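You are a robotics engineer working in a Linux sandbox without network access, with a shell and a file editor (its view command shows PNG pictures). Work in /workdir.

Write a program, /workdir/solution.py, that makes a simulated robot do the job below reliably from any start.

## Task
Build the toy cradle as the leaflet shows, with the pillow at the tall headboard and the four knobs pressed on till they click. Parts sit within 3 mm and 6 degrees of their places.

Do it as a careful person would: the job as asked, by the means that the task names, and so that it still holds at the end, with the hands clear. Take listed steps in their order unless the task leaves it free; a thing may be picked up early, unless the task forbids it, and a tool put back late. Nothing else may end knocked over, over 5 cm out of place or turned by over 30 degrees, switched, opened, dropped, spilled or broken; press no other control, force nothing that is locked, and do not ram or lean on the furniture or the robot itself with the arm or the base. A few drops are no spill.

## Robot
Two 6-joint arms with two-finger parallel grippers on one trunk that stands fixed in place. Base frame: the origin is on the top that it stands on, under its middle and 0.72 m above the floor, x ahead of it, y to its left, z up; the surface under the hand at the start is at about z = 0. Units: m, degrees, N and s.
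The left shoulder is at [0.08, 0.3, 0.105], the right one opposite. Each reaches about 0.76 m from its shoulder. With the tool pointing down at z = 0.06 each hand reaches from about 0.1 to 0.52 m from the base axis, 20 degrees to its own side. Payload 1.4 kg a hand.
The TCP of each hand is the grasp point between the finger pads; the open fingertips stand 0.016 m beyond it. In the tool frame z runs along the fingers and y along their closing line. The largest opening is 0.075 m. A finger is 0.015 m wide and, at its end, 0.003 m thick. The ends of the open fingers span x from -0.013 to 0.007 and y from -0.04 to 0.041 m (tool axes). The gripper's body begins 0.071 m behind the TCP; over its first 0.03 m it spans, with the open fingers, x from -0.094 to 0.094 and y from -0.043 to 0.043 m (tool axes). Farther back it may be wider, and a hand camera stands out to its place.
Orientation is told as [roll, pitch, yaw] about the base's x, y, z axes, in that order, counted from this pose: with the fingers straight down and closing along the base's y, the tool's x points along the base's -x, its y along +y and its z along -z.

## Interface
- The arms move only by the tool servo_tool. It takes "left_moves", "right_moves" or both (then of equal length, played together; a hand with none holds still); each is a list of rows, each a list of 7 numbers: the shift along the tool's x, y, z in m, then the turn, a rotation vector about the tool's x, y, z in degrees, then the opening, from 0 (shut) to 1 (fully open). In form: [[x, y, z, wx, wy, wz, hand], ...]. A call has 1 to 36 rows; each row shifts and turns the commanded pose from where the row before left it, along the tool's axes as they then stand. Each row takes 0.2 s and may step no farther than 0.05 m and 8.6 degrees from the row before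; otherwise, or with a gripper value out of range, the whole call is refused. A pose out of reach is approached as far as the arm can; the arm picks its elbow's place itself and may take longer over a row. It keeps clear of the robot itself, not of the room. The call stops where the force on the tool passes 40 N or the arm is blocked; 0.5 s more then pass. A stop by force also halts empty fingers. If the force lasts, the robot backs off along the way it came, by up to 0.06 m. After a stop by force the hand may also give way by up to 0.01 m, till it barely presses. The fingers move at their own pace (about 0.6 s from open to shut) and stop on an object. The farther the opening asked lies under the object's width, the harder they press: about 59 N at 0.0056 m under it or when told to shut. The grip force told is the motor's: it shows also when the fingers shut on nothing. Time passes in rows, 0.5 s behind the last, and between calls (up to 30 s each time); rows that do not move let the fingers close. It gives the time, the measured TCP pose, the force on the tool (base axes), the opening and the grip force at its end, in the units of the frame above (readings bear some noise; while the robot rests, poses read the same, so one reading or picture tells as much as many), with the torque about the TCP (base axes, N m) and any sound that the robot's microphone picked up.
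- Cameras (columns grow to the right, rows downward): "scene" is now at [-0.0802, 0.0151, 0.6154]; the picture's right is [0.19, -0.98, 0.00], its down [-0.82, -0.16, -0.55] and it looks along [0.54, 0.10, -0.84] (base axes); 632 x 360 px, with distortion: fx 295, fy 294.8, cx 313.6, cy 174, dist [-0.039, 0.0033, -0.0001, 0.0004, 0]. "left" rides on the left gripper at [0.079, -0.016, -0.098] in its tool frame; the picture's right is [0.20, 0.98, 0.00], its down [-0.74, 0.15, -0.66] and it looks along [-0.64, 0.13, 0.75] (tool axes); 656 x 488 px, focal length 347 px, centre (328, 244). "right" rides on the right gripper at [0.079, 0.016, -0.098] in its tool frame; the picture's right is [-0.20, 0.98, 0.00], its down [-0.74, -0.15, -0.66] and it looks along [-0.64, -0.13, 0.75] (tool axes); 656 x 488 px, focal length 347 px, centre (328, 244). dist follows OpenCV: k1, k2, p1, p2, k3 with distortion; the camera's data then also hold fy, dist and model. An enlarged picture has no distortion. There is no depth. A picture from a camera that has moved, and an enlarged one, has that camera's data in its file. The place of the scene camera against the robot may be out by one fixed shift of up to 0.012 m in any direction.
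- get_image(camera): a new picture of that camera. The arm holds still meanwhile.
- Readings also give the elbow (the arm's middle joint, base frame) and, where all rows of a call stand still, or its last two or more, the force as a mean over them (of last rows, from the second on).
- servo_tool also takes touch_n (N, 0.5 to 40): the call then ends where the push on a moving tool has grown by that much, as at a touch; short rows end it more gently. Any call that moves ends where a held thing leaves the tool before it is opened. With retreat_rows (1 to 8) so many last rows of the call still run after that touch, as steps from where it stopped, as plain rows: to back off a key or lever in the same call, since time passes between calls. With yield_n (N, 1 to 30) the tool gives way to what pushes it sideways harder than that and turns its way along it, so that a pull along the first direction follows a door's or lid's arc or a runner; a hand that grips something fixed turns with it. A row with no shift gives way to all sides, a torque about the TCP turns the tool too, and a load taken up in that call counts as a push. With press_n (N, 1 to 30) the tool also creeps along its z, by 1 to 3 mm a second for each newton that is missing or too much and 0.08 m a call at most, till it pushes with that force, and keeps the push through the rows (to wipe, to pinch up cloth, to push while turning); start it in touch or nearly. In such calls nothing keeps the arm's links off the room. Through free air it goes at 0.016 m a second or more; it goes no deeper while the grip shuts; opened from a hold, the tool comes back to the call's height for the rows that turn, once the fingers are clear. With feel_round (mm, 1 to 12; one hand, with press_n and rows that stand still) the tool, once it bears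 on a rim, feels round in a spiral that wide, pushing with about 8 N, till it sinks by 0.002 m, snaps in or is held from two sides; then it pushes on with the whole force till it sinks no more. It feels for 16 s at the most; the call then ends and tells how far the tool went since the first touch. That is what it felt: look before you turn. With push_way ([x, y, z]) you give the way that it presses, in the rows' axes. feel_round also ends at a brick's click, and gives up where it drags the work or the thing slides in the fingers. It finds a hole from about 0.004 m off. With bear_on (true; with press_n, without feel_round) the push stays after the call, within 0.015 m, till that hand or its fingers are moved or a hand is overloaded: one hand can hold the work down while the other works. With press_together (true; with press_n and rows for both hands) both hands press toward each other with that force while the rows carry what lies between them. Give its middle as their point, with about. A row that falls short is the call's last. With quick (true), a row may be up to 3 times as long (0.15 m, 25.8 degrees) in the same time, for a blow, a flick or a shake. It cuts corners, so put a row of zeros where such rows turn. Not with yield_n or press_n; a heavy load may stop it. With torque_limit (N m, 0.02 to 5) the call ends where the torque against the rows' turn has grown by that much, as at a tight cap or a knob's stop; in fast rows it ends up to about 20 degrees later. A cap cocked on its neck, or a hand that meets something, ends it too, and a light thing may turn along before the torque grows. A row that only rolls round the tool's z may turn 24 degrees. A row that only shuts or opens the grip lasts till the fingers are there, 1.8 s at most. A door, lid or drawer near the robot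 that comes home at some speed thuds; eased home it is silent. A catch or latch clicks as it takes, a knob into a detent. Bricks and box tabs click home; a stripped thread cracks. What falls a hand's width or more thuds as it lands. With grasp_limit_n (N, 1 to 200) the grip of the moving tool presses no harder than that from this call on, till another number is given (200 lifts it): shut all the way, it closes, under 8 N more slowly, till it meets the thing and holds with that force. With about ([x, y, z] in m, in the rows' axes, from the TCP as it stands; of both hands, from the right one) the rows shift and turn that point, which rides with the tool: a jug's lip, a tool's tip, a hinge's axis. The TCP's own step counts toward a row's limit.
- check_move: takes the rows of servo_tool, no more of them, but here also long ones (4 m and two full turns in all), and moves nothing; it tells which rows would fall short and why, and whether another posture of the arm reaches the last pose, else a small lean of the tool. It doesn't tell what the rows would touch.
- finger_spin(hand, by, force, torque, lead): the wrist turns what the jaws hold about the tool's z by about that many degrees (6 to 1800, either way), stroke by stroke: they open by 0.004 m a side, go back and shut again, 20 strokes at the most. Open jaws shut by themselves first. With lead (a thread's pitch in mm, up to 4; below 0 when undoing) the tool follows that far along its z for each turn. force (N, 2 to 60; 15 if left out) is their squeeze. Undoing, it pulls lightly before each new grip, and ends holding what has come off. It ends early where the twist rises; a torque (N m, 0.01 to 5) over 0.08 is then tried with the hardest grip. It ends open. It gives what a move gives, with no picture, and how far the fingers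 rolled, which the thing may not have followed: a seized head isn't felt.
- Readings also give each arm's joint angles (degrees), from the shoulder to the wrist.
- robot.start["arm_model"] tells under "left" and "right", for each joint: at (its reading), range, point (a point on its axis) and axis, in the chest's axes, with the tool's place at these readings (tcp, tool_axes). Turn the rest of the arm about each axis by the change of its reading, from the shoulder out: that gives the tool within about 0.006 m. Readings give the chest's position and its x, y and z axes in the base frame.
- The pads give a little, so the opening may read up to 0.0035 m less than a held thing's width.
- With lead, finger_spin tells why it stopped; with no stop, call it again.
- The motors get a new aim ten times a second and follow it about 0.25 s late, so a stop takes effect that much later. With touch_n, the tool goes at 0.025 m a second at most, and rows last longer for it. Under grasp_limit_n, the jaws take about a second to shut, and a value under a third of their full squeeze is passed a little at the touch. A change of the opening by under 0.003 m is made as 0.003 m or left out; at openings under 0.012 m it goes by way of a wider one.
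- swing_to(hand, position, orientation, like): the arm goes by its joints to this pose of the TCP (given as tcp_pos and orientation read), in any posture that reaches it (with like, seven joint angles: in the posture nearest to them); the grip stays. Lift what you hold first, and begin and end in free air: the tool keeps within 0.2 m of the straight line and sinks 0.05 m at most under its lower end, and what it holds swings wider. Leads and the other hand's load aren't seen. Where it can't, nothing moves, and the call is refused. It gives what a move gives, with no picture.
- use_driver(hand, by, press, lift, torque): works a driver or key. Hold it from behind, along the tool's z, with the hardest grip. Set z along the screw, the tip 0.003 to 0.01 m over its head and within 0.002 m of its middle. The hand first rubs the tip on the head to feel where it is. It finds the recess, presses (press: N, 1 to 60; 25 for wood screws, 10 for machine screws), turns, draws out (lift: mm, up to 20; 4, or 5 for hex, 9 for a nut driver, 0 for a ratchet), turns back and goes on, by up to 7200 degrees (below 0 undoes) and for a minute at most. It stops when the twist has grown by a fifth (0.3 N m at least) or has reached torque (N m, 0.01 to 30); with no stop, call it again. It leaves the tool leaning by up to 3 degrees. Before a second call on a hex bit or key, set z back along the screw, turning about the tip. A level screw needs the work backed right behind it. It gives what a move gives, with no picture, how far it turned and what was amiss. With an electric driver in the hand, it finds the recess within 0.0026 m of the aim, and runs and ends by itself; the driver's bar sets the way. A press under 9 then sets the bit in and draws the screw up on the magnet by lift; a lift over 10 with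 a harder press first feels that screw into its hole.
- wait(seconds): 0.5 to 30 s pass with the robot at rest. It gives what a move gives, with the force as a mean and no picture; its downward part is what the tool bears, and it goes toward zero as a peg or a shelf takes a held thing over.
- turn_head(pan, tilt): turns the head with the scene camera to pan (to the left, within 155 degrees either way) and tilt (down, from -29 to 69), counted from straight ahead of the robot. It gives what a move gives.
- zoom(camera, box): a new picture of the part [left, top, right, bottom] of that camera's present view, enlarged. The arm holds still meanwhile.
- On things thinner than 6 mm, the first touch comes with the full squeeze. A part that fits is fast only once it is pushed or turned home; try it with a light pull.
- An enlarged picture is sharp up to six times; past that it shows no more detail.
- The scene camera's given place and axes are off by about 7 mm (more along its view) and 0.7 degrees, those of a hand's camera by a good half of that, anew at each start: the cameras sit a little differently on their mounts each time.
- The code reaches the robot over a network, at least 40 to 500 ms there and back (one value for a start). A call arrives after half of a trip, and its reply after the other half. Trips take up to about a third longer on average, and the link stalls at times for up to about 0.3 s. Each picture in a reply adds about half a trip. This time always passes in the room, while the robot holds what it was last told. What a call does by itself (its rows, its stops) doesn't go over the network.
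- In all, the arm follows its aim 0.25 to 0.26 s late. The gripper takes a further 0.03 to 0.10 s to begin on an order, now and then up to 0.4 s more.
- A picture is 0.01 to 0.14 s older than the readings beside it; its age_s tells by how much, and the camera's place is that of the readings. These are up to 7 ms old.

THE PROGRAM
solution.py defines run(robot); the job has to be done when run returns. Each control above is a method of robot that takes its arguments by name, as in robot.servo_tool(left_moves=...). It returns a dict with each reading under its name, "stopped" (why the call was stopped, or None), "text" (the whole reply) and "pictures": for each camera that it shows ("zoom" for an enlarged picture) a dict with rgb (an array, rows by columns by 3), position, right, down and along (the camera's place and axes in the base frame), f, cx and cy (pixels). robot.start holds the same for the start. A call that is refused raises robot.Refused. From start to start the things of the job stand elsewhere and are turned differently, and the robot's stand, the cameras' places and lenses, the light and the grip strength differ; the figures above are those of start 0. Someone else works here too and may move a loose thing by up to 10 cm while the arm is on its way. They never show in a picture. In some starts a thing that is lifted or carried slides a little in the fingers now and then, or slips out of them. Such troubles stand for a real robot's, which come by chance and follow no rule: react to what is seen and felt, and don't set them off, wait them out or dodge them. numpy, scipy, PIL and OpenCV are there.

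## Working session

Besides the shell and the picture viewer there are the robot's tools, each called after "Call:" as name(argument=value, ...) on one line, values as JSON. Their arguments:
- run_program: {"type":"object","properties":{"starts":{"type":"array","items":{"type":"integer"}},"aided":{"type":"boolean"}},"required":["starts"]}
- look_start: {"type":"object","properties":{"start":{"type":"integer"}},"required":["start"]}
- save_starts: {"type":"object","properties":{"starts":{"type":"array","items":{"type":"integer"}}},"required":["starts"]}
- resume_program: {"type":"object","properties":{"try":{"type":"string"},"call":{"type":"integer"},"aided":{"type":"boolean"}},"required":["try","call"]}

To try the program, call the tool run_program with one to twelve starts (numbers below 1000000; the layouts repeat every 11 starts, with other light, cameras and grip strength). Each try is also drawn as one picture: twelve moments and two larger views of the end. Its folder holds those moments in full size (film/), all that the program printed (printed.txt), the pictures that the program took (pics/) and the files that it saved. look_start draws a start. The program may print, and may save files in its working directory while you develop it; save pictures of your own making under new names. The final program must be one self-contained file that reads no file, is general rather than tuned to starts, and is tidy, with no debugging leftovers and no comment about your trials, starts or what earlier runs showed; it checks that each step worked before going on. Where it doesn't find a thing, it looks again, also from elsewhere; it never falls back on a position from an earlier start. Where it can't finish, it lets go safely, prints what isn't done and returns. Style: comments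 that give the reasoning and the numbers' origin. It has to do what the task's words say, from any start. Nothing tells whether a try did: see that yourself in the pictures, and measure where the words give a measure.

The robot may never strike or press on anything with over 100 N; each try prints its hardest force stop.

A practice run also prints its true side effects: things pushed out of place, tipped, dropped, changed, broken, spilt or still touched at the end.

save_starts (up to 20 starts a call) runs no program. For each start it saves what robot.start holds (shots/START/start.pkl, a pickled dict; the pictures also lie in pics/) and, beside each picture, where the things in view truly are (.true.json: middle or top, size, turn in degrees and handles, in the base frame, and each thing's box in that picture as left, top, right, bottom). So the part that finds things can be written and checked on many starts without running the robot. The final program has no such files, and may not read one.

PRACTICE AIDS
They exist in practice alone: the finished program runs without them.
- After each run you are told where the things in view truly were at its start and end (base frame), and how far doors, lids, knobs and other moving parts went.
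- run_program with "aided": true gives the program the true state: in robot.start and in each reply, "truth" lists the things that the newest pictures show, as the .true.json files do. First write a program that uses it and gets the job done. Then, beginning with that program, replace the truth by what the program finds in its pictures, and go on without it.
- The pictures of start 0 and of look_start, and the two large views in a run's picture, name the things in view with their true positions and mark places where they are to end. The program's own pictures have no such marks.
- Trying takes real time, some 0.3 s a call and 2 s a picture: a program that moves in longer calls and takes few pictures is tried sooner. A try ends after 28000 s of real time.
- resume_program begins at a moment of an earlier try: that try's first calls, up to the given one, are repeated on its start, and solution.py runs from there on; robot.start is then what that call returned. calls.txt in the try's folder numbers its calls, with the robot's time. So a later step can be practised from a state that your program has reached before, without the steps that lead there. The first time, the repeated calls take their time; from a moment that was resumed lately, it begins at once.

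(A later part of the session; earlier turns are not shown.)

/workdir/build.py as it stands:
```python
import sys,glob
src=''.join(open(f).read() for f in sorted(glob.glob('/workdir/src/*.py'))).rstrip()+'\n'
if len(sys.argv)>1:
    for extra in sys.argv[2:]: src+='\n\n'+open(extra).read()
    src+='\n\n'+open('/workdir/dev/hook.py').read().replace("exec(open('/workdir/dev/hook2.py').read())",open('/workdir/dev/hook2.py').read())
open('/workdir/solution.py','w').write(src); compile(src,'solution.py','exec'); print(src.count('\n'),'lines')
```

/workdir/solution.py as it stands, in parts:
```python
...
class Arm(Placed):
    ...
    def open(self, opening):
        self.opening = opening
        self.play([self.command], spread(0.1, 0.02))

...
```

View /workdir/runs/059_start75/film.png

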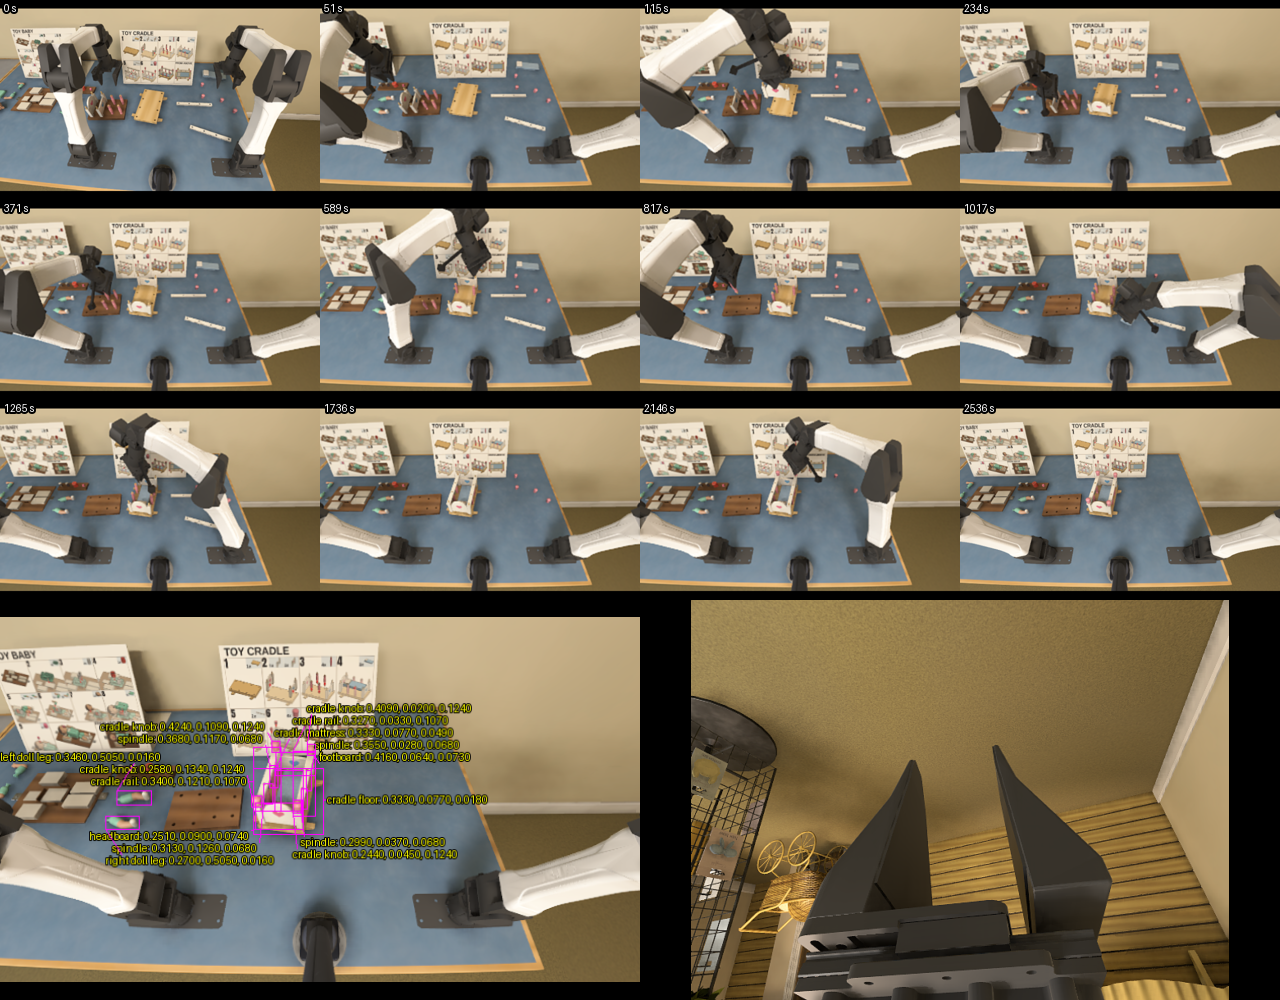

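```bash
cd /workdir; ls dev/resume.txt 2>/dev/null; python3 build.py; cp solution.py tmp/solution_v14.py; rm -rf tmp/src_v14; cp -r src tmp/src_v14; md5sum solution.py; awk 'length>120' solution.py | wc -l; python3 -c "import ast;ast.parse(open('solution.py').read())"; grep -nE "open\(|pickle|print\(|import " solution.py; diff tmp/solution_v13.py solution.py
```

```text
2235 lines
7577fd7990280eef40b2948bef5cfd27  solution.py
0
14:import contextlib
15:import itertools
16:import math
18:import cv2
19:import numpy as np
20:from scipy.spatial import ConvexHull
21:from scipy.spatial.transform import Rotation
972:    def open(self, opening):
1799:            arm.open(grip.opening)
1828:        arm.open(thing.grip.parting)
2156:                arm.open(arm.width + 18 * MM)
2223:            print("Not done: " + ", ".join(faults) + ("; " + trouble if trouble else ""))
2225:            print("The cradle is built.")
824a825,826
> # The robot takes an arm for blocked when a joint trails its command by some 15 degrees.
> MOST_LEAD = 14
1952c1954,1955
<             if arm.clicks > clicks:
---
>             lead = arm.wind_up(inward_and_down @ np.r_[slant * force + steering, force])
>             if arm.clicks > clicks or np.abs(lead).max() > MOST_LEAD:
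1954c1957
<             arm.play([rest + arm.wind_up(inward_and_down @ np.r_[slant * force + steering, force])] * 2)
---
>             arm.play([rest + lead] * 2)
1959,1960d1961
<         if arm.clicks == clicks:
<             raise Setback("the knob didn't click")
1962,1963c1963,1967
<         self.take(thing, seat)
<         self.release(arm, thing, self.floor, seat.pose, IN_ITS_HOLE)
---
>         clicked = arm.clicks > clicks
>         if clicked:
>             self.take(thing, seat)
>         # One that hasn't clicked is left on its peg for a better grip.
>         self.release(arm, thing, self.floor, seat.pose, IN_ITS_HOLE if clicked else LET_GO)
1964a1969,1970
>         if not clicked:
>             self.check_seat(arm, thing, seat)
1972c1978,1979
<         _, arm, grip = ways[0]
---
>         # The more upright the hand, the less of the push its weak wrist has to bear.
>         _, arm, grip = min(ways, key=lambda way: way[0] + 8 * way[2].hold[2, 2])
2038c2045,2047
<         if thing.kind == "knob" or self.misfit(thing, seat) > self.allowance(thing):
---
>         if thing.kind == "knob":
>             raise Setback("the knob hasn't clicked")
>         if self.misfit(thing, seat) > self.allowance(thing):
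```

Call:
run_program(starts=[71,72,73,74,76,77])

```text
start 71: the program ran to its end; ended at 1620 s after 655 calls; force stops 0; side effects: none; picture: runs/060_start71/film.png
truly, at the start (base frame, m): cradle floor middle [0.397, -0.28, 0.018], turned 0.0 degrees; headboard middle [0.299, 0.153, 0.054], turned -126.0 degrees; footboard middle [0.27, 0.112, 0.053], turned -126.0 degrees; spindle middle [0.216, 0.089, 0.048], turned -126.0 degrees; spindle middle [0.265, 0.054, 0.048], turned -126.0 degrees; spindle middle [0.19, 0.052, 0.048], turned -126.0 degrees; spindle middle [0.238, 0.017, 0.048], turned -126.0 degrees; cradle mattress middle [0.472, -0.543, 0.013], turned -21.0 degrees; cradle rail middle [0.316, -0.064, 0.005], turned 168.0 degrees; cradle rail middle [0.218, -0.304, 0.005], turned -70.0 degrees; cradle knob middle [0.359, -0.409, 0.012], turned 109.0 degrees; cradle knob middle [0.26, -0.464, 0.012], turned -87.0 degrees; cradle knob middle [0.341, -0.498, 0.012], turned 76.0 degrees; voice drum middle [0.438, 0.285, 0.025], turned -90.0 degrees; steel weight middle [0.438, 0.33, 0.025], turned -90.0 degrees; left doll leg middle [0.346, 0.305, 0.016], turned -90.0 degrees
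truly, at the end (base frame, m): cradle floor middle [0.397, -0.28, 0.018], turned 0.0 degrees; headboard middle [0.313, -0.28, 0.074], turned 180.0 degrees; footboard middle [0.481, -0.28, 0.073], turned -180.0 degrees; spindle middle [0.369, -0.235, 0.068], turned 180.0 degrees; spindle middle [0.425, -0.235, 0.068], turned -180.0 degrees; spindle middle [0.369, -0.325, 0.068], turned 165.0 degrees; spindle middle [0.425, -0.325, 0.068], turned -180.0 degrees; cradle mattress middle [0.398, -0.28, 0.049], turned 0.0 degrees; cradle rail middle [0.397, -0.325, 0.107], turned -180.0 degrees; cradle rail middle [0.397, -0.235, 0.107], turned 0.0 degrees; cradle knob middle [0.313, -0.325, 0.124], turned 107.0 degrees; cradle knob middle [0.481, -0.325, 0.124], turned -45.0 degrees; cradle knob middle [0.481, -0.235, 0.124], turned 107.0 degrees; cradle knob middle [0.313, -0.235, 0.124], turned 161.0 degrees; doll head middle [0.278, 0.725, 0.03], turned -90.0 degrees; doll back middle [0.278, 0.825, 0.012], turned -90.0 degrees
The cradle is built.

start 72: the program ran to its end; ended at 2064 s after 834 calls; force stops 0; side effects: none; picture: runs/060_start72/film.png
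truly, at the start (base frame, m): cradle floor middle [0.308, 0.108, 0.018], turned -90.0 degrees; headboard middle [0.311, 0.393, 0.054], turned -118.0 degrees; footboard middle [0.287, 0.349, 0.053], turned -118.0 degrees; spindle middle [0.237, 0.319, 0.048], turned -118.0 degrees; spindle middle [0.291, 0.291, 0.048], turned -118.0 degrees; spindle middle [0.216, 0.278, 0.048], turned -118.0 degrees; spindle middle [0.269, 0.25, 0.048], turned -118.0 degrees; cradle mattress middle [0.522, -0.249, 0.013], turned -92.0 degrees; cradle rail middle [0.432, 0.037, 0.005], turned 78.0 degrees; cradle rail middle [0.161, -0.013, 0.005], turned -113.0 degrees; cradle knob middle [0.234, -0.12, 0.012], turned -142.0 degrees; cradle knob middle [0.363, -0.12, 0.012], turned 3.0 degrees; cradle knob middle [0.35, -0.246, 0.012], turned -61.0 degrees; cradle knob middle [0.169, -0.261, 0.012], turned -28.0 degrees; peg holder middle [0.278, 0.33, 0.008], turned -118.0 degrees; soother middle [0.388, 0.49, 0.015], turned -90.0 degrees
truly, at the end (base frame, m): cradle floor middle [0.307, 0.108, 0.018], turned -89.0 degrees; headboard middle [0.305, 0.192, 0.074], turned -89.0 degrees; footboard middle [0.309, 0.024, 0.073], turned -89.0 degrees; spindle middle [0.261, 0.135, 0.068], turned -119.0 degrees; spindle middle [0.352, 0.136, 0.068], turned -149.0 degrees; spindle middle [0.262, 0.079, 0.068], turned 166.0 degrees; spindle middle [0.353, 0.08, 0.068], turned -179.0 degrees; cradle mattress middle [0.307, 0.108, 0.049], turned -89.0 degrees; cradle rail middle [0.262, 0.107, 0.107], turned 91.0 degrees; cradle rail middle [0.352, 0.109, 0.107], turned -89.0 degrees; cradle knob middle [0.35, 0.192, 0.124], turned -97.0 degrees; cradle knob middle [0.354, 0.025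, 0.124], turned 18.0 degrees; cradle knob middle [0.26, 0.191, 0.124], turned -1.0 degrees; cradle knob middle [0.264, 0.023, 0.124], turned 32.0 degrees; right doll leg middle [0.22, 0.555, 0.016], turned -90.0 degrees; left doll leg middle [0.296, 0.555, 0.016], turned -90.0 degrees
The cradle is built.

start 73: the program ran to its end; ended at 1974 s after 771 calls; force stops 0; side effects: none; picture: runs/060_start73/film.png
truly, at the start (base frame, m): cradle floor middle [0.287, -0.144, 0.018], turned 137.0 degrees; headboard middle [0.258, 0.171, 0.054], turned -87.0 degrees; footboard middle [0.261, 0.122, 0.053], turned -87.0 degrees; spindle middle [0.234, 0.07, 0.048], turned -87.0 degrees; spindle middle [0.294, 0.073, 0.048], turned -87.0 degrees; spindle middle [0.237, 0.024, 0.048], turned -87.0 degrees; spindle middle [0.297, 0.027, 0.048], turned -87.0 degrees; cradle mattress middle [0.495, -0.482, 0.013], turned -172.0 degrees; cradle rail middle [0.233, -0.375, 0.005], turned -102.0 degrees; cradle rail middle [0.319, -0.396, 0.005], turned -89.0 degrees; cradle knob middle [0.378, -0.304, 0.012], turned 34.0 degrees; cradle knob middle [0.4, -0.378, 0.012], turned 128.0 degrees; cradle knob middle [0.149, -0.445, 0.012], turned -116.0 degrees; cradle knob middle [0.245, -0.554, 0.012], turned 78.0 degrees; voice drum middle [0.438, 0.285, 0.025], turned -90.0 degrees; steel weight middle [0.438, 0.33, 0.025], turned -90.0 degrees
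truly, at the end (base frame, m): cradle floor middle [0.287, -0.144, 0.018], turned 137.0 degrees; headboard middle [0.226, -0.086, 0.074], turned 137.0 degrees; footboard middle [0.347, -0.202, 0.073], turned -43.0 degrees; spindle middle [0.338, -0.131, 0.068], turned -119.0 degrees; spindle middle [0.297, -0.092, 0.068], turned -104.0 degrees; spindle middle [0.276, -0.196, 0.068], turned -104.0 degrees; spindle middle [0.235, -0.158, 0.068], turned -98.0 degrees; cradle mattress middle [0.287, -0.145, 0.049], turned -43.0 degrees; cradle rail middle [0.256, -0.177, 0.107], turned -44.0 degrees; cradle rail middle [0.318, -0.112, 0.107], turned -43.0 degrees; cradle knob middle [0.378, -0.169, 0.124], turned 51.0 degrees; cradle knob middle [0.317, -0.235, 0.124], turned 164.0 degrees; cradle knob middle [0.195, -0.119, 0.124], turned 53.0 degrees; cradle knob middle [0.257, -0.054, 0.124], turned -178.0 degrees; doll head middle [0.278, 0.725, 0.03], turned -90.0 degrees; doll back middle [0.278, 0.825, 0.012], turned -90.0 degrees
The cradle is built.

start 74: the program ran to its end; ended at 1817 s after 713 calls; force stops 0; side effects: none; picture: runs/060_start74/film.png
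truly, at the start (base frame, m): cradle floor middle [0.34, 0.11, 0.018], turned 92.0 degrees; headboard middle [0.335, 0.409, 0.054], turned -86.0 degrees; footboard middle [0.339, 0.359, 0.053], turned -86.0 degrees; spindle middle [0.312, 0.307, 0.048], turned -86.0 degrees; spindle middle [0.372, 0.311, 0.048], turned -86.0 degrees; spindle middle [0.315, 0.261, 0.048], turned -86.0 degrees; spindle middle [0.375, 0.265, 0.048], turned -86.0 degrees; cradle mattress middle [0.407, -0.217, 0.013], turned 118.0 degrees; cradle rail middle [0.116, 0.15, 0.005], turned 76.0 degrees; cradle rail middle [0.109, -0.07, 0.005], turned -83.0 degrees; cradle knob middle [0.171, -0.059, 0.012], turned 35.0 degrees; cradle knob middle [0.227, -0.192, 0.012], turned 55.0 degrees; cradle knob middle [0.295, -0.304, 0.012], turned 11.0 degrees; cradle knob middle [0.449, -0.331, 0.012], turned 127.0 degrees; peg holder middle [0.34, 0.338, 0.008], turned -86.0 degrees; soother middle [0.388, 0.49, 0.015], turned -90.0 degrees
truly, at the end (base frame, m): cradle floor middle [0.34, 0.11, 0.018], turned 92.0 degrees; headboard middle [0.336, 0.194, 0.074], turned -88.0 degrees; footboard middle [0.343, 0.026, 0.073], turned -88.0 degrees; spindle middle [0.294, 0.136, 0.068], turned -117.0 degrees; spindle middle [0.386, 0.084, 0.068], turned -118.0 degrees; spindle middle [0.383, 0.14, 0.068], turned -103.0 degrees; spindle middle [0.296, 0.08, 0.068], turned -118.0 degrees; cradle mattress middle [0.339, 0.11, 0.049], turned -87.0 degrees; cradle rail middle [0.295, 0.108, 0.107], turned 92.0 degrees; cradle rail middle [0.385, 0.112, 0.107], turned -88.0 degrees; cradle knob middle [0.381, 0.196, 0.124], turned 99.0 degrees; cradle knob middle [0.291, 0.192, 0.124], turned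 100.0 degrees; cradle knob middle [0.388, 0.028, 0.124], turned 58.0 degrees; cradle knob middle [0.298, 0.025, 0.124], turned 172.0 degrees; right doll leg middle [0.22, 0.555, 0.016], turned -90.0 degrees; left doll leg middle [0.296, 0.555, 0.016], turned -90.0 degrees
The cradle is built.

start 76: the program ran to its end; ended at 971 s after 396 calls; force stops 0; side effects: none; picture: runs/060_start76/film.png
truly, at the start (base frame, m): cradle floor middle [0.201, 0.088, 0.018], turned -14.0 degrees; footboard middle [0.246, 0.376, 0.053], turned -68.0 degrees; spindle middle [0.237, 0.318, 0.048], turned -68.0 degrees; spindle middle [0.293, 0.341, 0.048], turned -68.0 degrees; spindle middle [0.255, 0.275, 0.048], turned -68.0 degrees; spindle middle [0.31, 0.298, 0.048], turned -68.0 degrees; cradle mattress middle [0.426, -0.136, 0.013], turned 94.0 degrees; cradle rail middle [0.228, -0.149, 0.005], turned -16.0 degrees; cradle rail middle [0.216, -0.061, 0.005], turned -16.0 degrees; cradle knob middle [0.421, 0.003, 0.012], turned -118.0 degrees; cradle knob middle [0.234, -0.219, 0.012], turned 11.0 degrees; cradle knob middle [0.458, -0.276, 0.012], turned -149.0 degrees; cradle knob middle [0.302, -0.326, 0.012], turned -142.0 degrees; peg holder middle [0.254, 0.356, 0.008], turned -68.0 degrees; soother middle [0.388, 0.49, 0.015], turned -90.0 degrees; parts holder middle [0.388, 0.555, 0.006], turned -90.0 degrees
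truly, at the end (base frame, m): cradle floor middle [0.201, 0.088, 0.018], turned -13.0 degrees; headboard middle [0.119, 0.108, 0.074], turned 167.0 degrees; footboard middle [0.283, 0.068, 0.073], turned 167.0 degrees; spindle middle [0.163, 0.051, 0.068], turned -89.0 degrees; spindle middle [0.239, 0.125, 0.068], turned -118.0 degrees; spindle middle [0.218, 0.038, 0.068], turned -89.0 degrees; spindle middle [0.184, 0.138, 0.068], turned -119.0 degrees; cradle mattress middle [0.199, 0.086, 0.049], turned -14.0 degrees; cradle rail middle [0.228, -0.149, 0.005], turned -16.0 degrees; cradle rail middle [0.216, -0.061, 0.005], turned -16.0 degrees; cradle knob middle [0.421, 0.003, 0.012], turned -118.0 degrees; cradle knob middle [0.234, -0.219, 0.012], turned 11.0 degrees; cradle knob middle [0.458, -0.276, 0.012], turned -149.0 degrees; cradle knob middle [0.302, -0.326, 0.012], turned -142.0 degrees; right doll leg middle [0.22, 0.555, 0.016], turned -90.0 degrees; left doll leg middle [0.296, 0.555, 0.016], turned -90.0 degrees
Not done: mattress not fitted, rail not fitted, rail not fitted, knob not fitted, knob not fitted, knob not fitted, knob not fitted; there is no way to bring the mattress

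start 77: the program ran to its end; ended at 1539 s after 679 calls; force stops 0; side effects: none; picture: runs/060_start77/film.png
truly, at the start (base frame, m): cradle floor middle [0.342, 0.091, 0.018], turned -1.0 degrees; headboard middle [0.299, 0.378, 0.054], turned -103.0 degrees; footboard middle [0.288, 0.33, 0.053], turned -103.0 degrees; spindle middle [0.248, 0.287, 0.048], turned -103.0 degrees; spindle middle [0.306, 0.274, 0.048], turned -103.0 degrees; spindle middle [0.238, 0.243, 0.048], turned -103.0 degrees; spindle middle [0.296, 0.229, 0.048], turned -103.0 degrees; cradle mattress middle [0.378, -0.371, 0.013], turned -5.0 degrees; cradle rail middle [0.163, 0.007, 0.005], turned 52.0 degrees; cradle rail middle [0.197, -0.204, 0.005], turned 67.0 degrees; cradle knob middle [0.367, -0.189, 0.012], turned 168.0 degrees; cradle knob middle [0.314, -0.223, 0.012], turned -59.0 degrees; cradle knob middle [0.427, -0.188, 0.012], turned 143.0 degrees; cradle knob middle [0.322, -0.271, 0.012], turned -168.0 degrees; peg holder middle [0.283, 0.309, 0.008], turned -103.0 degrees; soother middle [0.438, 0.44, 0.015], turned -90.0 degrees
truly, at the end (base frame, m): cradle floor middle [0.342, 0.091, 0.018], turned -2.0 degrees; headboard middle [0.258, 0.094, 0.074], turned 179.0 degrees; footboard middle [0.426, 0.089, 0.073], turned 178.0 degrees; spindle middle [0.315, 0.137, 0.068], turned -92.0 degrees; spindle middle [0.368, 0.046, 0.068], turned -167.0 degrees; spindle middle [0.313, 0.047, 0.068], turned -92.0 degrees; spindle middle [0.371, 0.135, 0.068], turned -123.0 degrees; cradle mattress middle [0.341, 0.092, 0.049], turned -2.0 degrees; cradle rail middle [0.34, 0.046, 0.107], turned -2.0 degrees; cradle rail middle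 [0.343, 0.136, 0.107], turned 178.0 degrees; cradle knob middle [0.427, 0.134, 0.124], turned -147.0 degrees; cradle knob middle [0.259, 0.139, 0.124], turned -14.0 degrees; cradle knob middle [0.425, 0.044, 0.124], turned 172.0 degrees; cradle knob middle [0.257, 0.049, 0.124], turned -110.0 degrees; right doll leg middle [0.27, 0.505, 0.016], turned -90.0 degrees; left doll leg middle [0.346, 0.505, 0.016], turned -90.0 degrees
The cradle is built.
```

```bash
cd /workdir; ls runs/060_start76; sed -n 290,400p runs/060_start76/calls.txt | cut -c1-170
```

```text
calls.txt
film
film.png
pics
printed.txt
solution.py
290 709.3 s zoom
291 716.1 s servo_tool
292 716.2 s get_image
293 716.5 s zoom
294 723.2 s servo_tool
295 723.3 s get_image
296 723.6 s zoom
297 725.0 s servo_tool
298 726.2 s servo_tool
299 727.5 s servo_tool
300 729.3 s servo_tool
301 731.3 s servo_tool
302 732.3 s servo_tool
303 733.3 s servo_tool
304 741.1 s servo_tool
305 741.2 s get_image
306 741.5 s zoom
307 751.0 s servo_tool
308 752.0 s zoom
309 765.6 s servo_tool
310 765.7 s zoom
311 765.9 s get_image
312 766.2 s get_image
313 773.0 s servo_tool
314 776.2 s servo_tool
315 782.9 s servo_tool
316 783.0 s get_image
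317 789.8 s servo_tool
318 792.0 s servo_tool
319 798.6 s servo_tool
320 798.7 s get_image
321 800.1 s servo_tool
322 804.7 s servo_tool
323 809.6 s servo_tool
324 809.7 s get_image
325 809.9 s zoom
326 815.2 s servo_tool
327 816.4 s servo_tool
328 817.4 s servo_tool
329 825.3 s servo_tool
330 825.4 s zoom
331 828.3 s zoom
332 828.7 s zoom
333 829.2 s zoom
334 829.7 s zoom
335 830.1 s zoom
336 830.5 s zoom
337 831.0 s zoom
338 834.3 s zoom
339 836.9 s zoom
340 842.2 s zoom
341 856.8 s servo_tool
342 856.9 s get_image
343 860.2 s zoom
344 860.8 s zoom
345 861.3 s zoom
346 861.9 s zoom
347 862.4 s zoom
348 863.0 s zoom
349 863.6 s zoom
350 867.7 s zoom
351 870.8 s zoom
352 882.2 s servo_tool
353 882.3 s zoom
354 883.6 s servo_tool
355 884.6 s servo_tool
356 885.8 s zoom
357 899.3 s servo_tool
358 899.4 s get_image
359 902.6 s zoom
360 903.0 s zoom
361 903.5 s zoom
362 904.1 s zoom
363 904.7 s zoom
364 905.2 s zoom
365 905.7 s zoom
366 909.5 s zoom
367 912.8 s zoom
368 923.1 s servo_tool
369 923.2 s zoom
370 924.6 s servo_tool
371 925.6 s servo_tool
372 927.5 s servo_tool
373 927.9 s zoom
374 941.8 s servo_tool
375 942.0 s get_image
376 944.9 s zoom
377 945.3 s zoom
378 945.8 s zoom
379 946.3 s zoom
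380 946.8 s zoom
381 947.3 s zoom
382 947.8 s zoom
383 951.7 s zoom
384 954.8 s zoom
385 965.2 s servo_tool
386 965.3 s zoom
387 966.8 s servo_tool
388 967.8 s servo_tool
389 969.0 s servo_tool
390 969.1 s zoom
391 969.4 s zoom
392 969.6 s zoom
393 969.8 s zoom
394 970.0 s zoom
395 970.2 s zoom
396 970.4 s zoom
```

View /workdir/runs/060_start76/film.png

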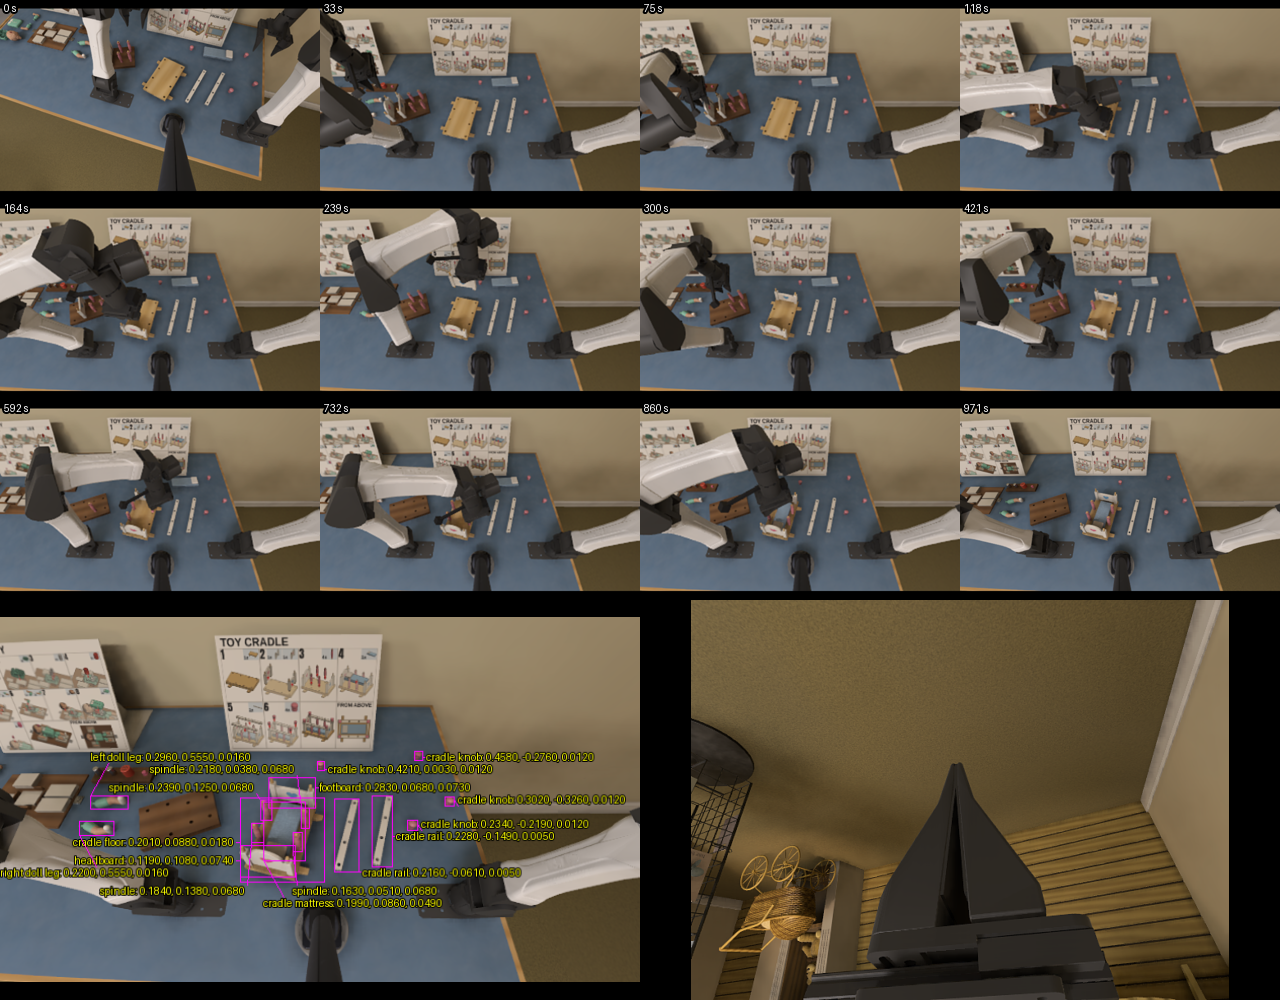

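```bash
cd /workdir; python3 build.py dev; cat src/f_world.py
```

```text
2361 lines
# ---------------------------------------------------------------- finding things and keeping track of them

# Where the boards and spindles stand in the holder, and how many of each part the leaflet lists.
IN_HOLDER = [("headboard", 71.2, 0), ("footboard", 21.1, 0),
             *[("spindle", x, y) for x in (-29, -75) for y in (-30, 30)]]
ON_TABLE = ["mattress", "rail", "rail", "knob", "knob", "knob", "knob"]
# How a fallen part may lie: its tilt, and which point of its axis is how high above the origin.
# A knob mostly rests on its side, but also on any facet of its head, with the hole up.
LYING = {kind: [shift(z=height * MM) @ frame(ry(tilt)) @ shift(z=-middle * MM) for tilt, middle, height in rests]
         for kind, rests in {"headboard": [(90, 40, 7)], "footboard": [(90, 32, 7)], "spindle": [(90, 33, 7.55)],
                             "knob": [(87, 12, 10), (120, 13, 11.5), (147, 13, 11.3), (180, 13, 11)]}.items()}
# The 60 turns of an icosahedron; no attitude is farther than 45 degrees from one of them.
ANY_WAY_UP = Rotation.create_group("I").as_matrix()
# Doubts as (x, y, z in mm; about x, y, z in degrees).
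IN_ITS_HOLE = spread(0.15, 0.15)
LET_GO = spread([0.6, 0.6, 2.5], [1.5, 1.5, 0.5])
ASKEW = spread([5, 5, 6], [8, 8, 5])
JUST_SPOTTED = spread([8, 8, 0.1], [0.05, 0.05, 5])
TUMBLED = spread([8, 8, 0.1], [0.05, 0.05, 15])
ROCKED = spread([0.5, 0.5, 0.5], [8, 8, 5])
LEANING = spread(12, 18)
NUDGED = spread([3, 3, 0], [0, 0, 2])
SHOVED = spread([15, 15, 0], [0, 0, 10])
SLID = spread([5, 0.3, 5], [1, 10, 1])
# How much of its outline and area must match before a thing counts as found. Many small pink things
# pass for a knob in part, and a leaflet is white against a pale wall.
PROOF = {"knob": 0.85, "leaflet": 0.5}
# The grid on the table in which things are sought.
PLAN_CELL = 0.003
PLAN = np.stack(np.mgrid[-0.02:0.76:PLAN_CELL, -0.75:0.75:PLAN_CELL], -1)


class World:
    """The robot's cameras and arms, and the things they have seen."""

    def __init__(self, robot):
        self.robot, self.belief, self.sought = robot, Belief(), []
        self.arms = [Arm(robot, hand, self.belief) for hand in SIDE]
        self.told = np.eye(4)
        # Its place is told to be off by 7 mm, more along its view, and a fixed 12 mm at most, and by 0.7 degrees.
        self.scene = Camera(robot, "scene", self.belief, None, self.told, spread([9, 9, 18], 0.6))

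    def turn_head(self, pan, tilt):
        """The camera's error turns along with it."""
        self.robot.turn_head(pan=pan, tilt=tilt)
        picture = self.robot.get_image(camera="scene")["pictures"]["scene"]
        axes = Rotation.from_matrix(np.array([picture["right"], picture["down"], picture["along"]]).T).as_matrix()
        told, self.told = self.told, frame(axes, picture["position"])
        self.belief.value[self.scene] = self.told @ inv(told) @ self.scene.local()
        self.scene.loosen(spread(2, 0.2))

    @property
    def things(self):
        return [thing for thing in self.sought if thing.known()]

    def of_kind(self, kind):
        return [thing for thing in self.things if thing.kind == kind]

    def family(self, thing):
        """A thing and the parts that have their proper places on it."""
        return [thing] + [other for other in self.sought
                          if other.parent is thing and (other.seat or thing.kind == "holder")]

    def bodies(self, but=()):
        return [MAST] + [thing.body() for thing in self.things if thing not in but] + [
            body for arm in self.arms if arm not in but for body in arm.bodies()]

    def occluders(self, camera, but=()):
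        """All that may hide something from a camera, which its own housing doesn't."""
        arm = camera.parent
        if not arm:
            return self.bodies(but)
        palm = Body(SHAPES["palm"][:1], arm.pose())
        return self.bodies([arm, *but]) + [palm] + ([] if arm in but else arm.bodies()[:2])

    def measure(self, shot, camera, thing, extra=None):
        """Fits a thing and what sits on it, or an arm's fingers, allowing for the `extra` doubt."""
        kept = self.belief.covariance.copy()
        if extra is not None:
            thing.loosen(extra)
        prior = self.belief.doubt(lambda: inv(camera.pose()) @ thing.pose(), camera.names() + thing.names())
        self.belief.covariance, shot.pose = kept, camera.pose()
        group = [thing] if thing in self.arms else self.family(thing)
        bodies = thing.bodies()[:2] if thing in self.arms else [member.body() for member in group]
        return Fit(shot, bodies, self.occluders(camera, group), thing.pose(), prior)

    def accept(self, fit, camera, thing, extra=None):
        if extra is not None:
            thing.loosen(extra)
        self.belief.observe(lambda: inv(camera.pose()) @ thing.pose(), camera.names() + thing.names(), fit)

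    def see(self, shot, camera, thing, extras=()):
        """Looks for a thing where it is expected, then with each of the wider doubts in turn.

        Returns how well it matches, 0 if it isn't there, or None if too little of it shows to tell.
        """
        best, chosen = self.measure(shot, camera, thing), None
        if len(best.marks) < thing.least_marks:
            return None
        for extra in extras:
            if best.score() < 0.8 or best.surprise > 4:
                fit = self.measure(shot, camera, thing, extra)
                if fit.beats(best):
                    best, chosen = fit, extra
        if best.score() < 0.5 or best.fill() < 0.6:
            return 0.0
        self.accept(best, camera, thing, chosen)
        return best.score()

    def close_up(self, camera, *things):
        points = np.vstack([member.body().corners() for thing in things for member in self.family(thing)])
        return camera.close_up(points, 0.02)

    def plan_view(self, shot, colour, height, but=()):
        """A colour's map as seen from above, at some height, without what known things hide."""
        pixels, depth = shot.project(np.dstack([PLAN, np.full(PLAN.shape[:2], height)]))
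        image = shot.map(colour).copy()
        for body in self.bodies(but):
            for solid in body.solids:
                corners, ahead = shot.project(apply(body.pose, solid.corners))
                if ahead.min() > 0.05:
                    cv2.fillConvexPoly(image, cv2.convexHull(corners.clip(-9999, 9999).round().astype(np.int32)), 0)
        return lookup(image, pixels) * shot.shows(pixels) * (depth > 0.02)

    def guesses(self, shot, bodies, tops=(), flatten=1, yaws=range(0, 360, 6), weight=1):
        """The level moves that take these bodies to where their colours stand out most, by their scores."""
        patches = {}
        for body in bodies:
            for solid in body.solids:
                if not solid.vague and not solid.detail():
                    patches.setdefault(solid.colour, []).append(apply(body.pose, solid.corners) * flatten)
        # From aslant above, a solid shows about where a slice at 0.7 of its height would.
        heights = {colour: np.mean([np.ptp(corners[:, 2]) * 0.7 + corners[:, 2].min() for corners in patch])
                   for colour, patch in patches.items()}
        views = {colour: weight * self.plan_view(shot, colour, heights[colour], tops) for colour in patches}
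        table = self.plan_view(shot, TABLE, 0)
        half = 6 + int(np.linalg.norm(np.vstack(sum(patches.values(), []))[:, :2], axis=1).max() / PLAN_CELL)
        best, best_yaw = np.full(table.shape, -1.0), np.zeros(table.shape)
        for yaw in yaws:
            masks = {colour: np.zeros((2 * half + 1,) * 2, np.uint8) for colour in patches}
            for colour, patch in patches.items():
                for corners in patch:
                    cells = ((corners @ rz(yaw).T)[:, 1::-1] / PLAN_CELL + half) * 16
                    cv2.fillConvexPoly(masks[colour], cv2.convexHull(cells.astype(np.int32)), 1, shift=4)
            whole = np.maximum.reduce(list(masks.values()))
            ring = cv2.dilate(whole, np.ones((9, 9))) - cv2.dilate(whole, np.ones((3, 3)))
            score = 0.3 * cv2.filter2D(table, -1, ring / ring.sum(dtype=np.float32))
            for colour, mask in masks.items():
                kernel = (mask / mask.sum() - ring / ring.sum()).astype(np.float32)
                score += cv2.filter2D(views[colour], -1, kernel) / len(masks)
            best_yaw[score > best] = yaw
            best = np.maximum(best, score)
        found = {}
        while len(found) < 6 and best.max() > 0.25:
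            cell = np.unravel_index(best.argmax(), best.shape)
            found[best[cell]] = frame(rz(best_yaw[cell]), (*PLAN[cell], 0))
            cv2.circle(best, (int(cell[1]), int(cell[0])), max(7, half // 3), -1, -1)
        return found

    def add(self, kind, parent=None, local=np.eye(4), sigma=JUST_SPOTTED):
        self.sought.append(Thing(self.belief, kind, parent, local, sigma))
        return self.sought[-1]

    def plausible(self, fit, thing):
        """Enough of a thing must show. It can't float, nor lie within the table or a known thing, but for its pegs."""
        seen = skin([Body([solid for solid in body.solids if not solid.detail()], body.pose) for body in fit.moved()])
        if len(fit.marks) < 20 or fit.exposed(seen) < (0.35 if thing.strayed else 0.15):
            return False
        # Only its share of the fitted move is the thing's; the rest is the camera's error.
        share = self.belief.doubt(thing.pose, [thing]) @ np.linalg.solve(fit.prior, fit.twist)
        points = apply(thing.pose() @ untwist(share) @ inv(fit.pose), seen)
        lowest = points[:, 2].min()
        gaps = {other: clearance(points, [other.body()], 0.02) for other in self.things if other is not thing}
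        return lowest > -4 * MM and min([lowest, *gaps.values()]) < 12 * MM and all(
            gap >= (-3 if other.kind == thing.kind or other is thing.parent else -8) * MM
            for other, gap in gaps.items())

    def confirm(self, camera, thing, places, shot=None):
        """Tries a thing at guessed places, each a (parent, poses near each other, doubts) with a close-up of its own.

        Later doubts must do better. A lost part could lie in many ways, so only a very good match ends the
        search for it.
        """
        proof, matches = PROOF.get(thing.kind, 0.65), []
        corners = apply(inv(thing.pose()), np.vstack([member.body().corners() for member in self.family(thing)]))
        for parent, poses, doubts in places:
            points = np.vstack([apply(parent.pose() @ pose if parent else pose, corners) for pose in poses])
            picture = shot or camera.close_up(points, 0.02)
            for (rank, doubt), pose in itertools.product(enumerate(doubts), poses):
                thing.put(parent, pose, doubt)
                fit = self.measure(picture, camera, thing)
                score = (fit.support if fit.support < proof else min(fit.support, fit.fill())) - 0.08 * rank
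                if score >= proof and self.plausible(fit, thing):
                    # A part has the same outline leaning toward the camera as away; a hole in view decides, or else
                    # the likelier lean. The more poses are tried, the more easily one matches by chance, whereas
                    # a match just at a seat is hardly chance.
                    score += 0.1 * fit.shows_holes() + 0.06 * bool(parent)
                    score -= 0.02 * (fit.surprise + math.log(len(poses)))
                    matches.append((score, fit, parent, pose, doubt))
            if any(match[0] > 0.8 + 0.1 * match[1].shows_holes() or not thing.strayed for match in matches):
                break
        _, fit, parent, pose, doubt = max(matches, key=lambda match: match[0],
                                          default=(0, None, None, np.eye(4), JUST_SPOTTED))
        thing.found = bool(matches)
        thing.put(parent, pose, doubt)
        if thing.found:
            self.accept(fit, camera, thing)
        return thing.found

    def seek(self, camera, overview, thing):
        """Finds a thing anew, with all that sits on it."""
        overview.pose = camera.pose()
        if thing.strayed:
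            return self.confirm(camera, thing, self.hideouts(overview, thing))
        bodies = [member.body().moved(inv(thing.pose())) for member in self.family(thing)]
        if thing.kind == "leaflet":
            # A leaflet faces the robot, and only its lower part has the table to both sides.
            poses = self.guesses(overview, bodies, (), [0.7, 1, 0], range(-42, 43, 6)).values()
            return self.confirm(camera, thing, [(None, [pose], [JUST_SPOTTED + SHOVED]) for pose in poses], overview)
        # From afar the two ends of a thing look much alike.
        turns = (0, 180) if len(bodies) > 1 or thing.kind == "mattress" else (0,)
        return self.confirm(camera, thing, [(None, [pose @ frame(rz(turn)) for turn in turns], [JUST_SPOTTED])
                                            for pose in self.guesses(overview, bodies).values()])

    def hideouts(self, overview, thing):
        """The places where a lost part may be, the likeliest first.

        It may be back where it was or hang cocked there, or lie upright or on its side on the table or on
        a flat thing. Near where it was lost it may also lean on something, any way up.
        """
        for parent, local in thing.haunts:
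            if parent is None or parent.found:
                yield parent, [local], [LET_GO, ASKEW]
                cocked = [frame(rz(turn) @ ry(30) @ rz(-turn), (0, 0, 5 * MM)) for turn in range(0, 360, 60)]
                yield parent, [local @ tilt for tilt in cocked], [ASKEW]
        near = np.exp(-((PLAN - thing.lost_at[:2, 3]) ** 2).sum(2) / 0.15 ** 2).astype(np.float32)
        rests = LYING.get(thing.kind, []) + ([np.eye(4)] if thing.kind in ON_TABLE else [])
        tops, spots = [top for top in self.things if top.kind in ("holder", "floor", "mattress")], {}
        levels = [(None, 0)] + [(top, apply(top.pose(), top.solids[0].corners)[:, 2].max()) for top in tops]
        # A rail is long enough to lie across the tops of the boards.
        levels += [(top, 0.1) for top in tops if (top.kind, thing.kind) == ("floor", "rail")]
        for top, level in levels:
            lift = shift(z=level)
            body = Body(thing.solids, lift @ rests[0])
            for score, pose in self.guesses(overview, [body], tops if top else (), weight=1 + near).items():
                # Only on the table does the blue around a part add to its score.
                if not top or (np.abs((inv(top.pose()) @ pose)[:2, 3]) < top.solids[0].high[:2] + 5 * MM).all():
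                    spots[score + 0.3 * bool(top)] = pose @ lift
        turns = [frame(rz(turn)) for turn in range(0, 360, 45 if thing.kind == "knob" else 180)]
        for score in sorted(spots, reverse=True)[:6]:
            yield None, [spots[score] @ turn @ rest for rest in rests for turn in turns], [
                TUMBLED + ROCKED * (thing.kind == "knob"), TUMBLED + ASKEW]
        corners = Body(thing.solids, np.eye(4)).corners()
        unlike = [other for other in self.things if other.colour() != thing.colour()]
        for height in (0.045, 0.02, 0.08):
            patches = cv2.GaussianBlur(near * self.plan_view(overview, thing.colour(), height, unlike), (0, 0),
                                       norm(np.ptp(corners, axis=0)) / 6 / PLAN_CELL)
            if patches.max() > 0.1:
                middle = [*PLAN.reshape(-1, 2)[patches.argmax()], height]
                centred = shift(*-(corners.min(0) + corners.max(0)) / 2)
                yield None, [frame(axes, middle) @ centred for axes in ANY_WAY_UP], [LEANING]
```

Call:
run_program(starts=[76])

```text
start 76: the program ran to its end; ended at 1889 s after 777 calls; force stops 0; side effects: none; picture: runs/061_start76/film.png
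truly, at the start (base frame, m): cradle floor middle [0.201, 0.088, 0.018], turned -14.0 degrees; footboard middle [0.246, 0.376, 0.053], turned -68.0 degrees; spindle middle [0.237, 0.318, 0.048], turned -68.0 degrees; spindle middle [0.293, 0.341, 0.048], turned -68.0 degrees; spindle middle [0.255, 0.275, 0.048], turned -68.0 degrees; spindle middle [0.31, 0.298, 0.048], turned -68.0 degrees; cradle mattress middle [0.426, -0.136, 0.013], turned 94.0 degrees; cradle rail middle [0.228, -0.149, 0.005], turned -16.0 degrees; cradle rail middle [0.216, -0.061, 0.005], turned -16.0 degrees; cradle knob middle [0.421, 0.003, 0.012], turned -118.0 degrees; cradle knob middle [0.234, -0.219, 0.012], turned 11.0 degrees; cradle knob middle [0.458, -0.276, 0.012], turned -149.0 degrees; cradle knob middle [0.302, -0.326, 0.012], turned -142.0 degrees; peg holder middle [0.254, 0.356, 0.008], turned -68.0 degrees; soother middle [0.388, 0.49, 0.015], turned -90.0 degrees; parts holder middle [0.388, 0.555, 0.006], turned -90.0 degrees
truly, at the end (base frame, m): cradle floor middle [0.202, 0.096, 0.018], turned -16.0 degrees; headboard middle [0.122, 0.12, 0.074], turned 164.0 degrees; footboard middle [0.283, 0.072, 0.073], turned 164.0 degrees; spindle middle [0.163, 0.061, 0.068], turned -91.0 degrees; spindle middle [0.242, 0.131, 0.068], turned -121.0 degrees; spindle middle [0.217, 0.045, 0.068], turned -91.0 degrees; spindle middle [0.189, 0.147, 0.068], turned -121.0 degrees; cradle mattress middle [0.203, 0.095, 0.049], turned -16.0 degrees; cradle rail middle [0.19, 0.053, 0.107], turned -16.0 degrees; cradle rail middle [0.215, 0.139, 0.107], turned -16.0 degrees; cradle knob middle [0.27, 0.029, 0.124], turned 171.0 degrees; cradle knob middle [0.109, 0.077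, 0.124], turned 127.0 degrees; cradle knob middle [0.134, 0.163, 0.124], turned -84.0 degrees; cradle knob middle [0.296, 0.116, 0.124], turned -69.0 degrees; right doll leg middle [0.22, 0.555, 0.016], turned -90.0 degrees; left doll leg middle [0.296, 0.555, 0.016], turned -90.0 degrees
The cradle is built.
```

```bash
cd /workdir; ./sm 061; ls runs/060_start76/pics | wc -l; ls runs/060_start76/pics | grep png | tail -70 | tr '\n' ' '; cat runs/060_start76/pics/$(ls runs/060_start76/pics | grep json | tail -1); cat mont.py; cat dev/off.py; cat dev/st.py
```

```text
== 061_start76 hfssssmrrkkkk worst misfit 0.59 snaps 4 ['777 END clock 1885.0 cpu 113']
    90 !! fit_in Setback the footboard has slid in the fingers  < FIT footboard [-84. 0.
    468 >> servo_tool stopped in row 17 (left hand): the held thing left the tool; the commanded pose is now the measured one ['stopped in row 17 (left hand): the held thing < PICK knob left cost
    468 !! fetch Setback stopped in row 17 (left hand): the held thing left the tool; the commanded pose is now the measured one  < PICK knob left cost
    496 SETDOWN knob (115.0 -156.0 9.4 yaw 90.0 lean 87.0) < SETDOWN knob (115.0 -156.0
    557 !! check_seat Setback the knob hasn't clicked  < FIT knob [-84. 45.
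    597 !! seize Setback the knob isn't where it was  < PICK knob right cost
396
332_zoom.png 337_left.png 338_zoom.png 340_left.png 341_zoom.png 343_left.png 344_zoom.png 354_left.png 355_zoom.png 357_zoom.png 359_zoom.png 360_right.png 361_right.png 366_right.png 370_right.png 374_right.png 375_zoom.png 381_zoom.png 382_zoom.png 383_zoom.png 384_zoom.png 385_zoom.png 386_zoom.png 387_zoom.png 388_zoom.png 389_zoom.png 390_zoom.png 391_zoom.png 393_left.png 394_zoom.png 396_zoom.png 397_zoom.png 398_zoom.png 399_zoom.png 400_zoom.png 401_zoom.png 402_zoom.png 403_zoom.png 405_zoom.png 408_zoom.png 410_left.png 411_zoom.png 412_zoom.png 413_zoom.png 414_zoom.png 415_zoom.png 416_zoom.png 417_zoom.png 419_zoom.png 420_zoom.png 422_zoom.png 426_zoom.png 428_left.png 429_zoom.png 430_zoom.png 431_zoom.png 432_zoom.png 433_zoom.png 434_zoom.png 435_zoom.png 436_zoom.png 437_zoom.png 440_zoom.png 444_zoom.png 445_zoom.png 446_zoom.png 447_zoom.png 448_zoom.png 449_zoom.png 450_zoom.png {"position": [-0.0765, 0.0001, 0.6179], "right": [0.0016, -1.0, 0.0], "down": [-0.8206, -0.0013, -0.5715], "along": [0.5715, 0.0009, -0.8206], "f": 1611.4, "cx": 393.6, "cy": 28.2, "age_s": 0.028}import sys,cv2,numpy as np
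def mont(files,out,cols=2,scale=1.0,label=True):
    ims=[]
    for f in files:
        im=cv2.imread(f) if isinstance(f,str) else f
        if scale!=1: im=cv2.resize(im,None,fx=scale,fy=scale,interpolation=cv2.INTER_AREA if scale<1 else cv2.INTER_CUBIC)
        if label and isinstance(f,str): cv2.putText(im,f.split('/')[-1][:-4],(3,14),0,0.5,(0,255,255),1)
        ims.append(im)
    h=max(i.shape[0] for i in ims); w=max(i.shape[1] for i in ims)
    rows=(len(ims)+cols-1)//cols
    M=np.zeros((rows*h,cols*w,3),np.uint8)
    for k,i in enumerate(ims):
        M[k//cols*h:k//cols*h+i.shape[0],k%cols*w:k%cols*w+i.shape[1]]=i
    cv2.imwrite(out,M)
if __name__=='__main__':
    mont(sys.argv[4:],sys.argv[1],int(sys.argv[2]),float(sys.argv[3]))
import sys,glob,json,pickle,time
sys.path.insert(0,'/workdir/dev')
for f in sorted(glob.glob('/workdir/src/*.py')): exec(compile(open(f).read(),f,'exec'))
from mont import mont
np.set_printoptions(precision=2,suppress=True,linewidth=170)
def campose(p): return frame(Rotation.from_matrix(np.array([p['right'],p['down'],p['along']]).T).as_matrix(),p['position'])
def brief(P): return '(%.0f %.0f %.0f y%.0f)'%(*(P[:3,3]*1000),heading(P[:3,0]))
def loadpic(f):
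    p=json.load(open(f+'.json')); p['rgb']=cv2.imread(f+'.png')[:,:,::-1].copy(); return p
class Fake:
    class Refused(Exception): pass
    def __init__(s,k): s.start=pickle.load(open('/workdir/shots/%d/start.pkl'%k,'rb'))
def world(k,cls=None):
    w=(cls or World)(Fake(k)); p=loadpic(sorted(glob.glob('/workdir/runs/013_start%d/pics/*_zoom.png'%k))[0][:-4])
    w.belief.value[w.scene]=campose(p)
    for arm in w.arms:
        s=SIDE[arm.hand]; arm.joints=arm.command=inverse(arm.hand,tool((0.06,s*0.56,0.2),s*90,20))
    return w,Shot(p,campose(p),w.scene.tint)
def truth(k):
    seen=[]
    for x in glob.glob(f'/workdir/shots/{k}/pics/*.true.json'):
        for t in json.load(open(x))['things']:
            e=(t['name'].replace('cradle ',''),*t['centre'][:2],t['yaw'])
            if e not in seen: seen.append(e)
    if k==1: seen.append(('knob',.262,-.483,0))
    if k==5: seen.append(('knob',.16,-.5,0))
    fb=[e for e in seen if e[0]=='footboard'][0]; H=frame(rz(fb[3]+180),(fb[1],fb[2],0))@shift(-.0211)
    out=[(e[0],frame(rz(e[3]+(180 if e[0]=='mattress' else 0)),(e[1],e[2],0))) for e in seen if e[0] in('floor','mattress','rail','knob')]
    return out+[('holder',H)]
# offline access to saved states: exec after off.py
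import io
_SEATS=sum(STEPS,[])
def load(run,call,k=0):
    robot=Fake(k)
    class U(pickle.Unpickler):
        def persistent_load(s,i):
            a,_,b=i.partition(' ')
            if a=='solid': return SHAPES[b.split(':')[0]][int(b.split(':')[1])]
            return robot if a=='robot' else json.loads(b) if a=='lens' else _SEATS[int(b)] if a=='seat' else SHAPES[b] if a=='shape' else globals()[i]
    return U(open(call if run is None else glob.glob('/workdir/runs/%s*/state/%s.pkl'%(run,call))[0],'rb')).load()
def tw(x): return np.r_[x[:3]*1000,x[3:]/DEG]
def draw(fit,s=1):
    im=cv2.resize(fit.shot.rgb[:,:,::-1].astype(np.uint8),None,fx=s,fy=s,interpolation=cv2.INTER_CUBIC); m=fit.marks
    if len(m)>=8:
        for u,h in zip(m.shot.project(m.points)[0],fit.hits): cv2.circle(im,tuple(((u+.5)*s*4-2).round().astype(int)),4,(0,255,0) if h else (0,0,255),-1,cv2.LINE_AA,2)
    return im

import zlib,os
_CRC={}
def picture(run,crc):
    d='/workdir/runs/'+run
    if run not in _CRC:
        if not os.path.exists(d+'/crc.json'): json.dump({zlib.crc32(np.ascontiguousarray(cv2.imread(f)[:,:,::-1]).tobytes()):f for f in glob.glob(d+'/pics/*.png')},open(d+'/crc.json','w'))
        _CRC[run]=json.load(open(d+'/crc.json'))
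    return cv2.imread(_CRC[run][str(crc)])[:,:,::-1].copy()
def refit(run,n,prior=None):
    d=load(None,'/workdir/runs/%s/fits/%03d.pkl'%(run,n)); m=d['middle']+.5
    s=shot_of(run,d)
    return Fit(s,d['bodies'],d['others'],d['anchor'],d['prior'] if prior is None else prior),d

_TINT={}; NOTINT=[0]
def shot_of(run,d):
    cam=d['t'].split()[1]; m=d['middle']+.5
    if (run,cam) not in _TINT: _TINT[run,cam]=colour_cast(loadpic('/workdir/runs/%s/pics/000_%s'%(run.replace('027','026'),cam)))
    return Shot(dict(rgb=picture(run,d['crc']),f=d['f'],cx=m[0],cy=m[1]),d['pose'],_TINT[run,cam]*(1-NOTINT[0]))
```

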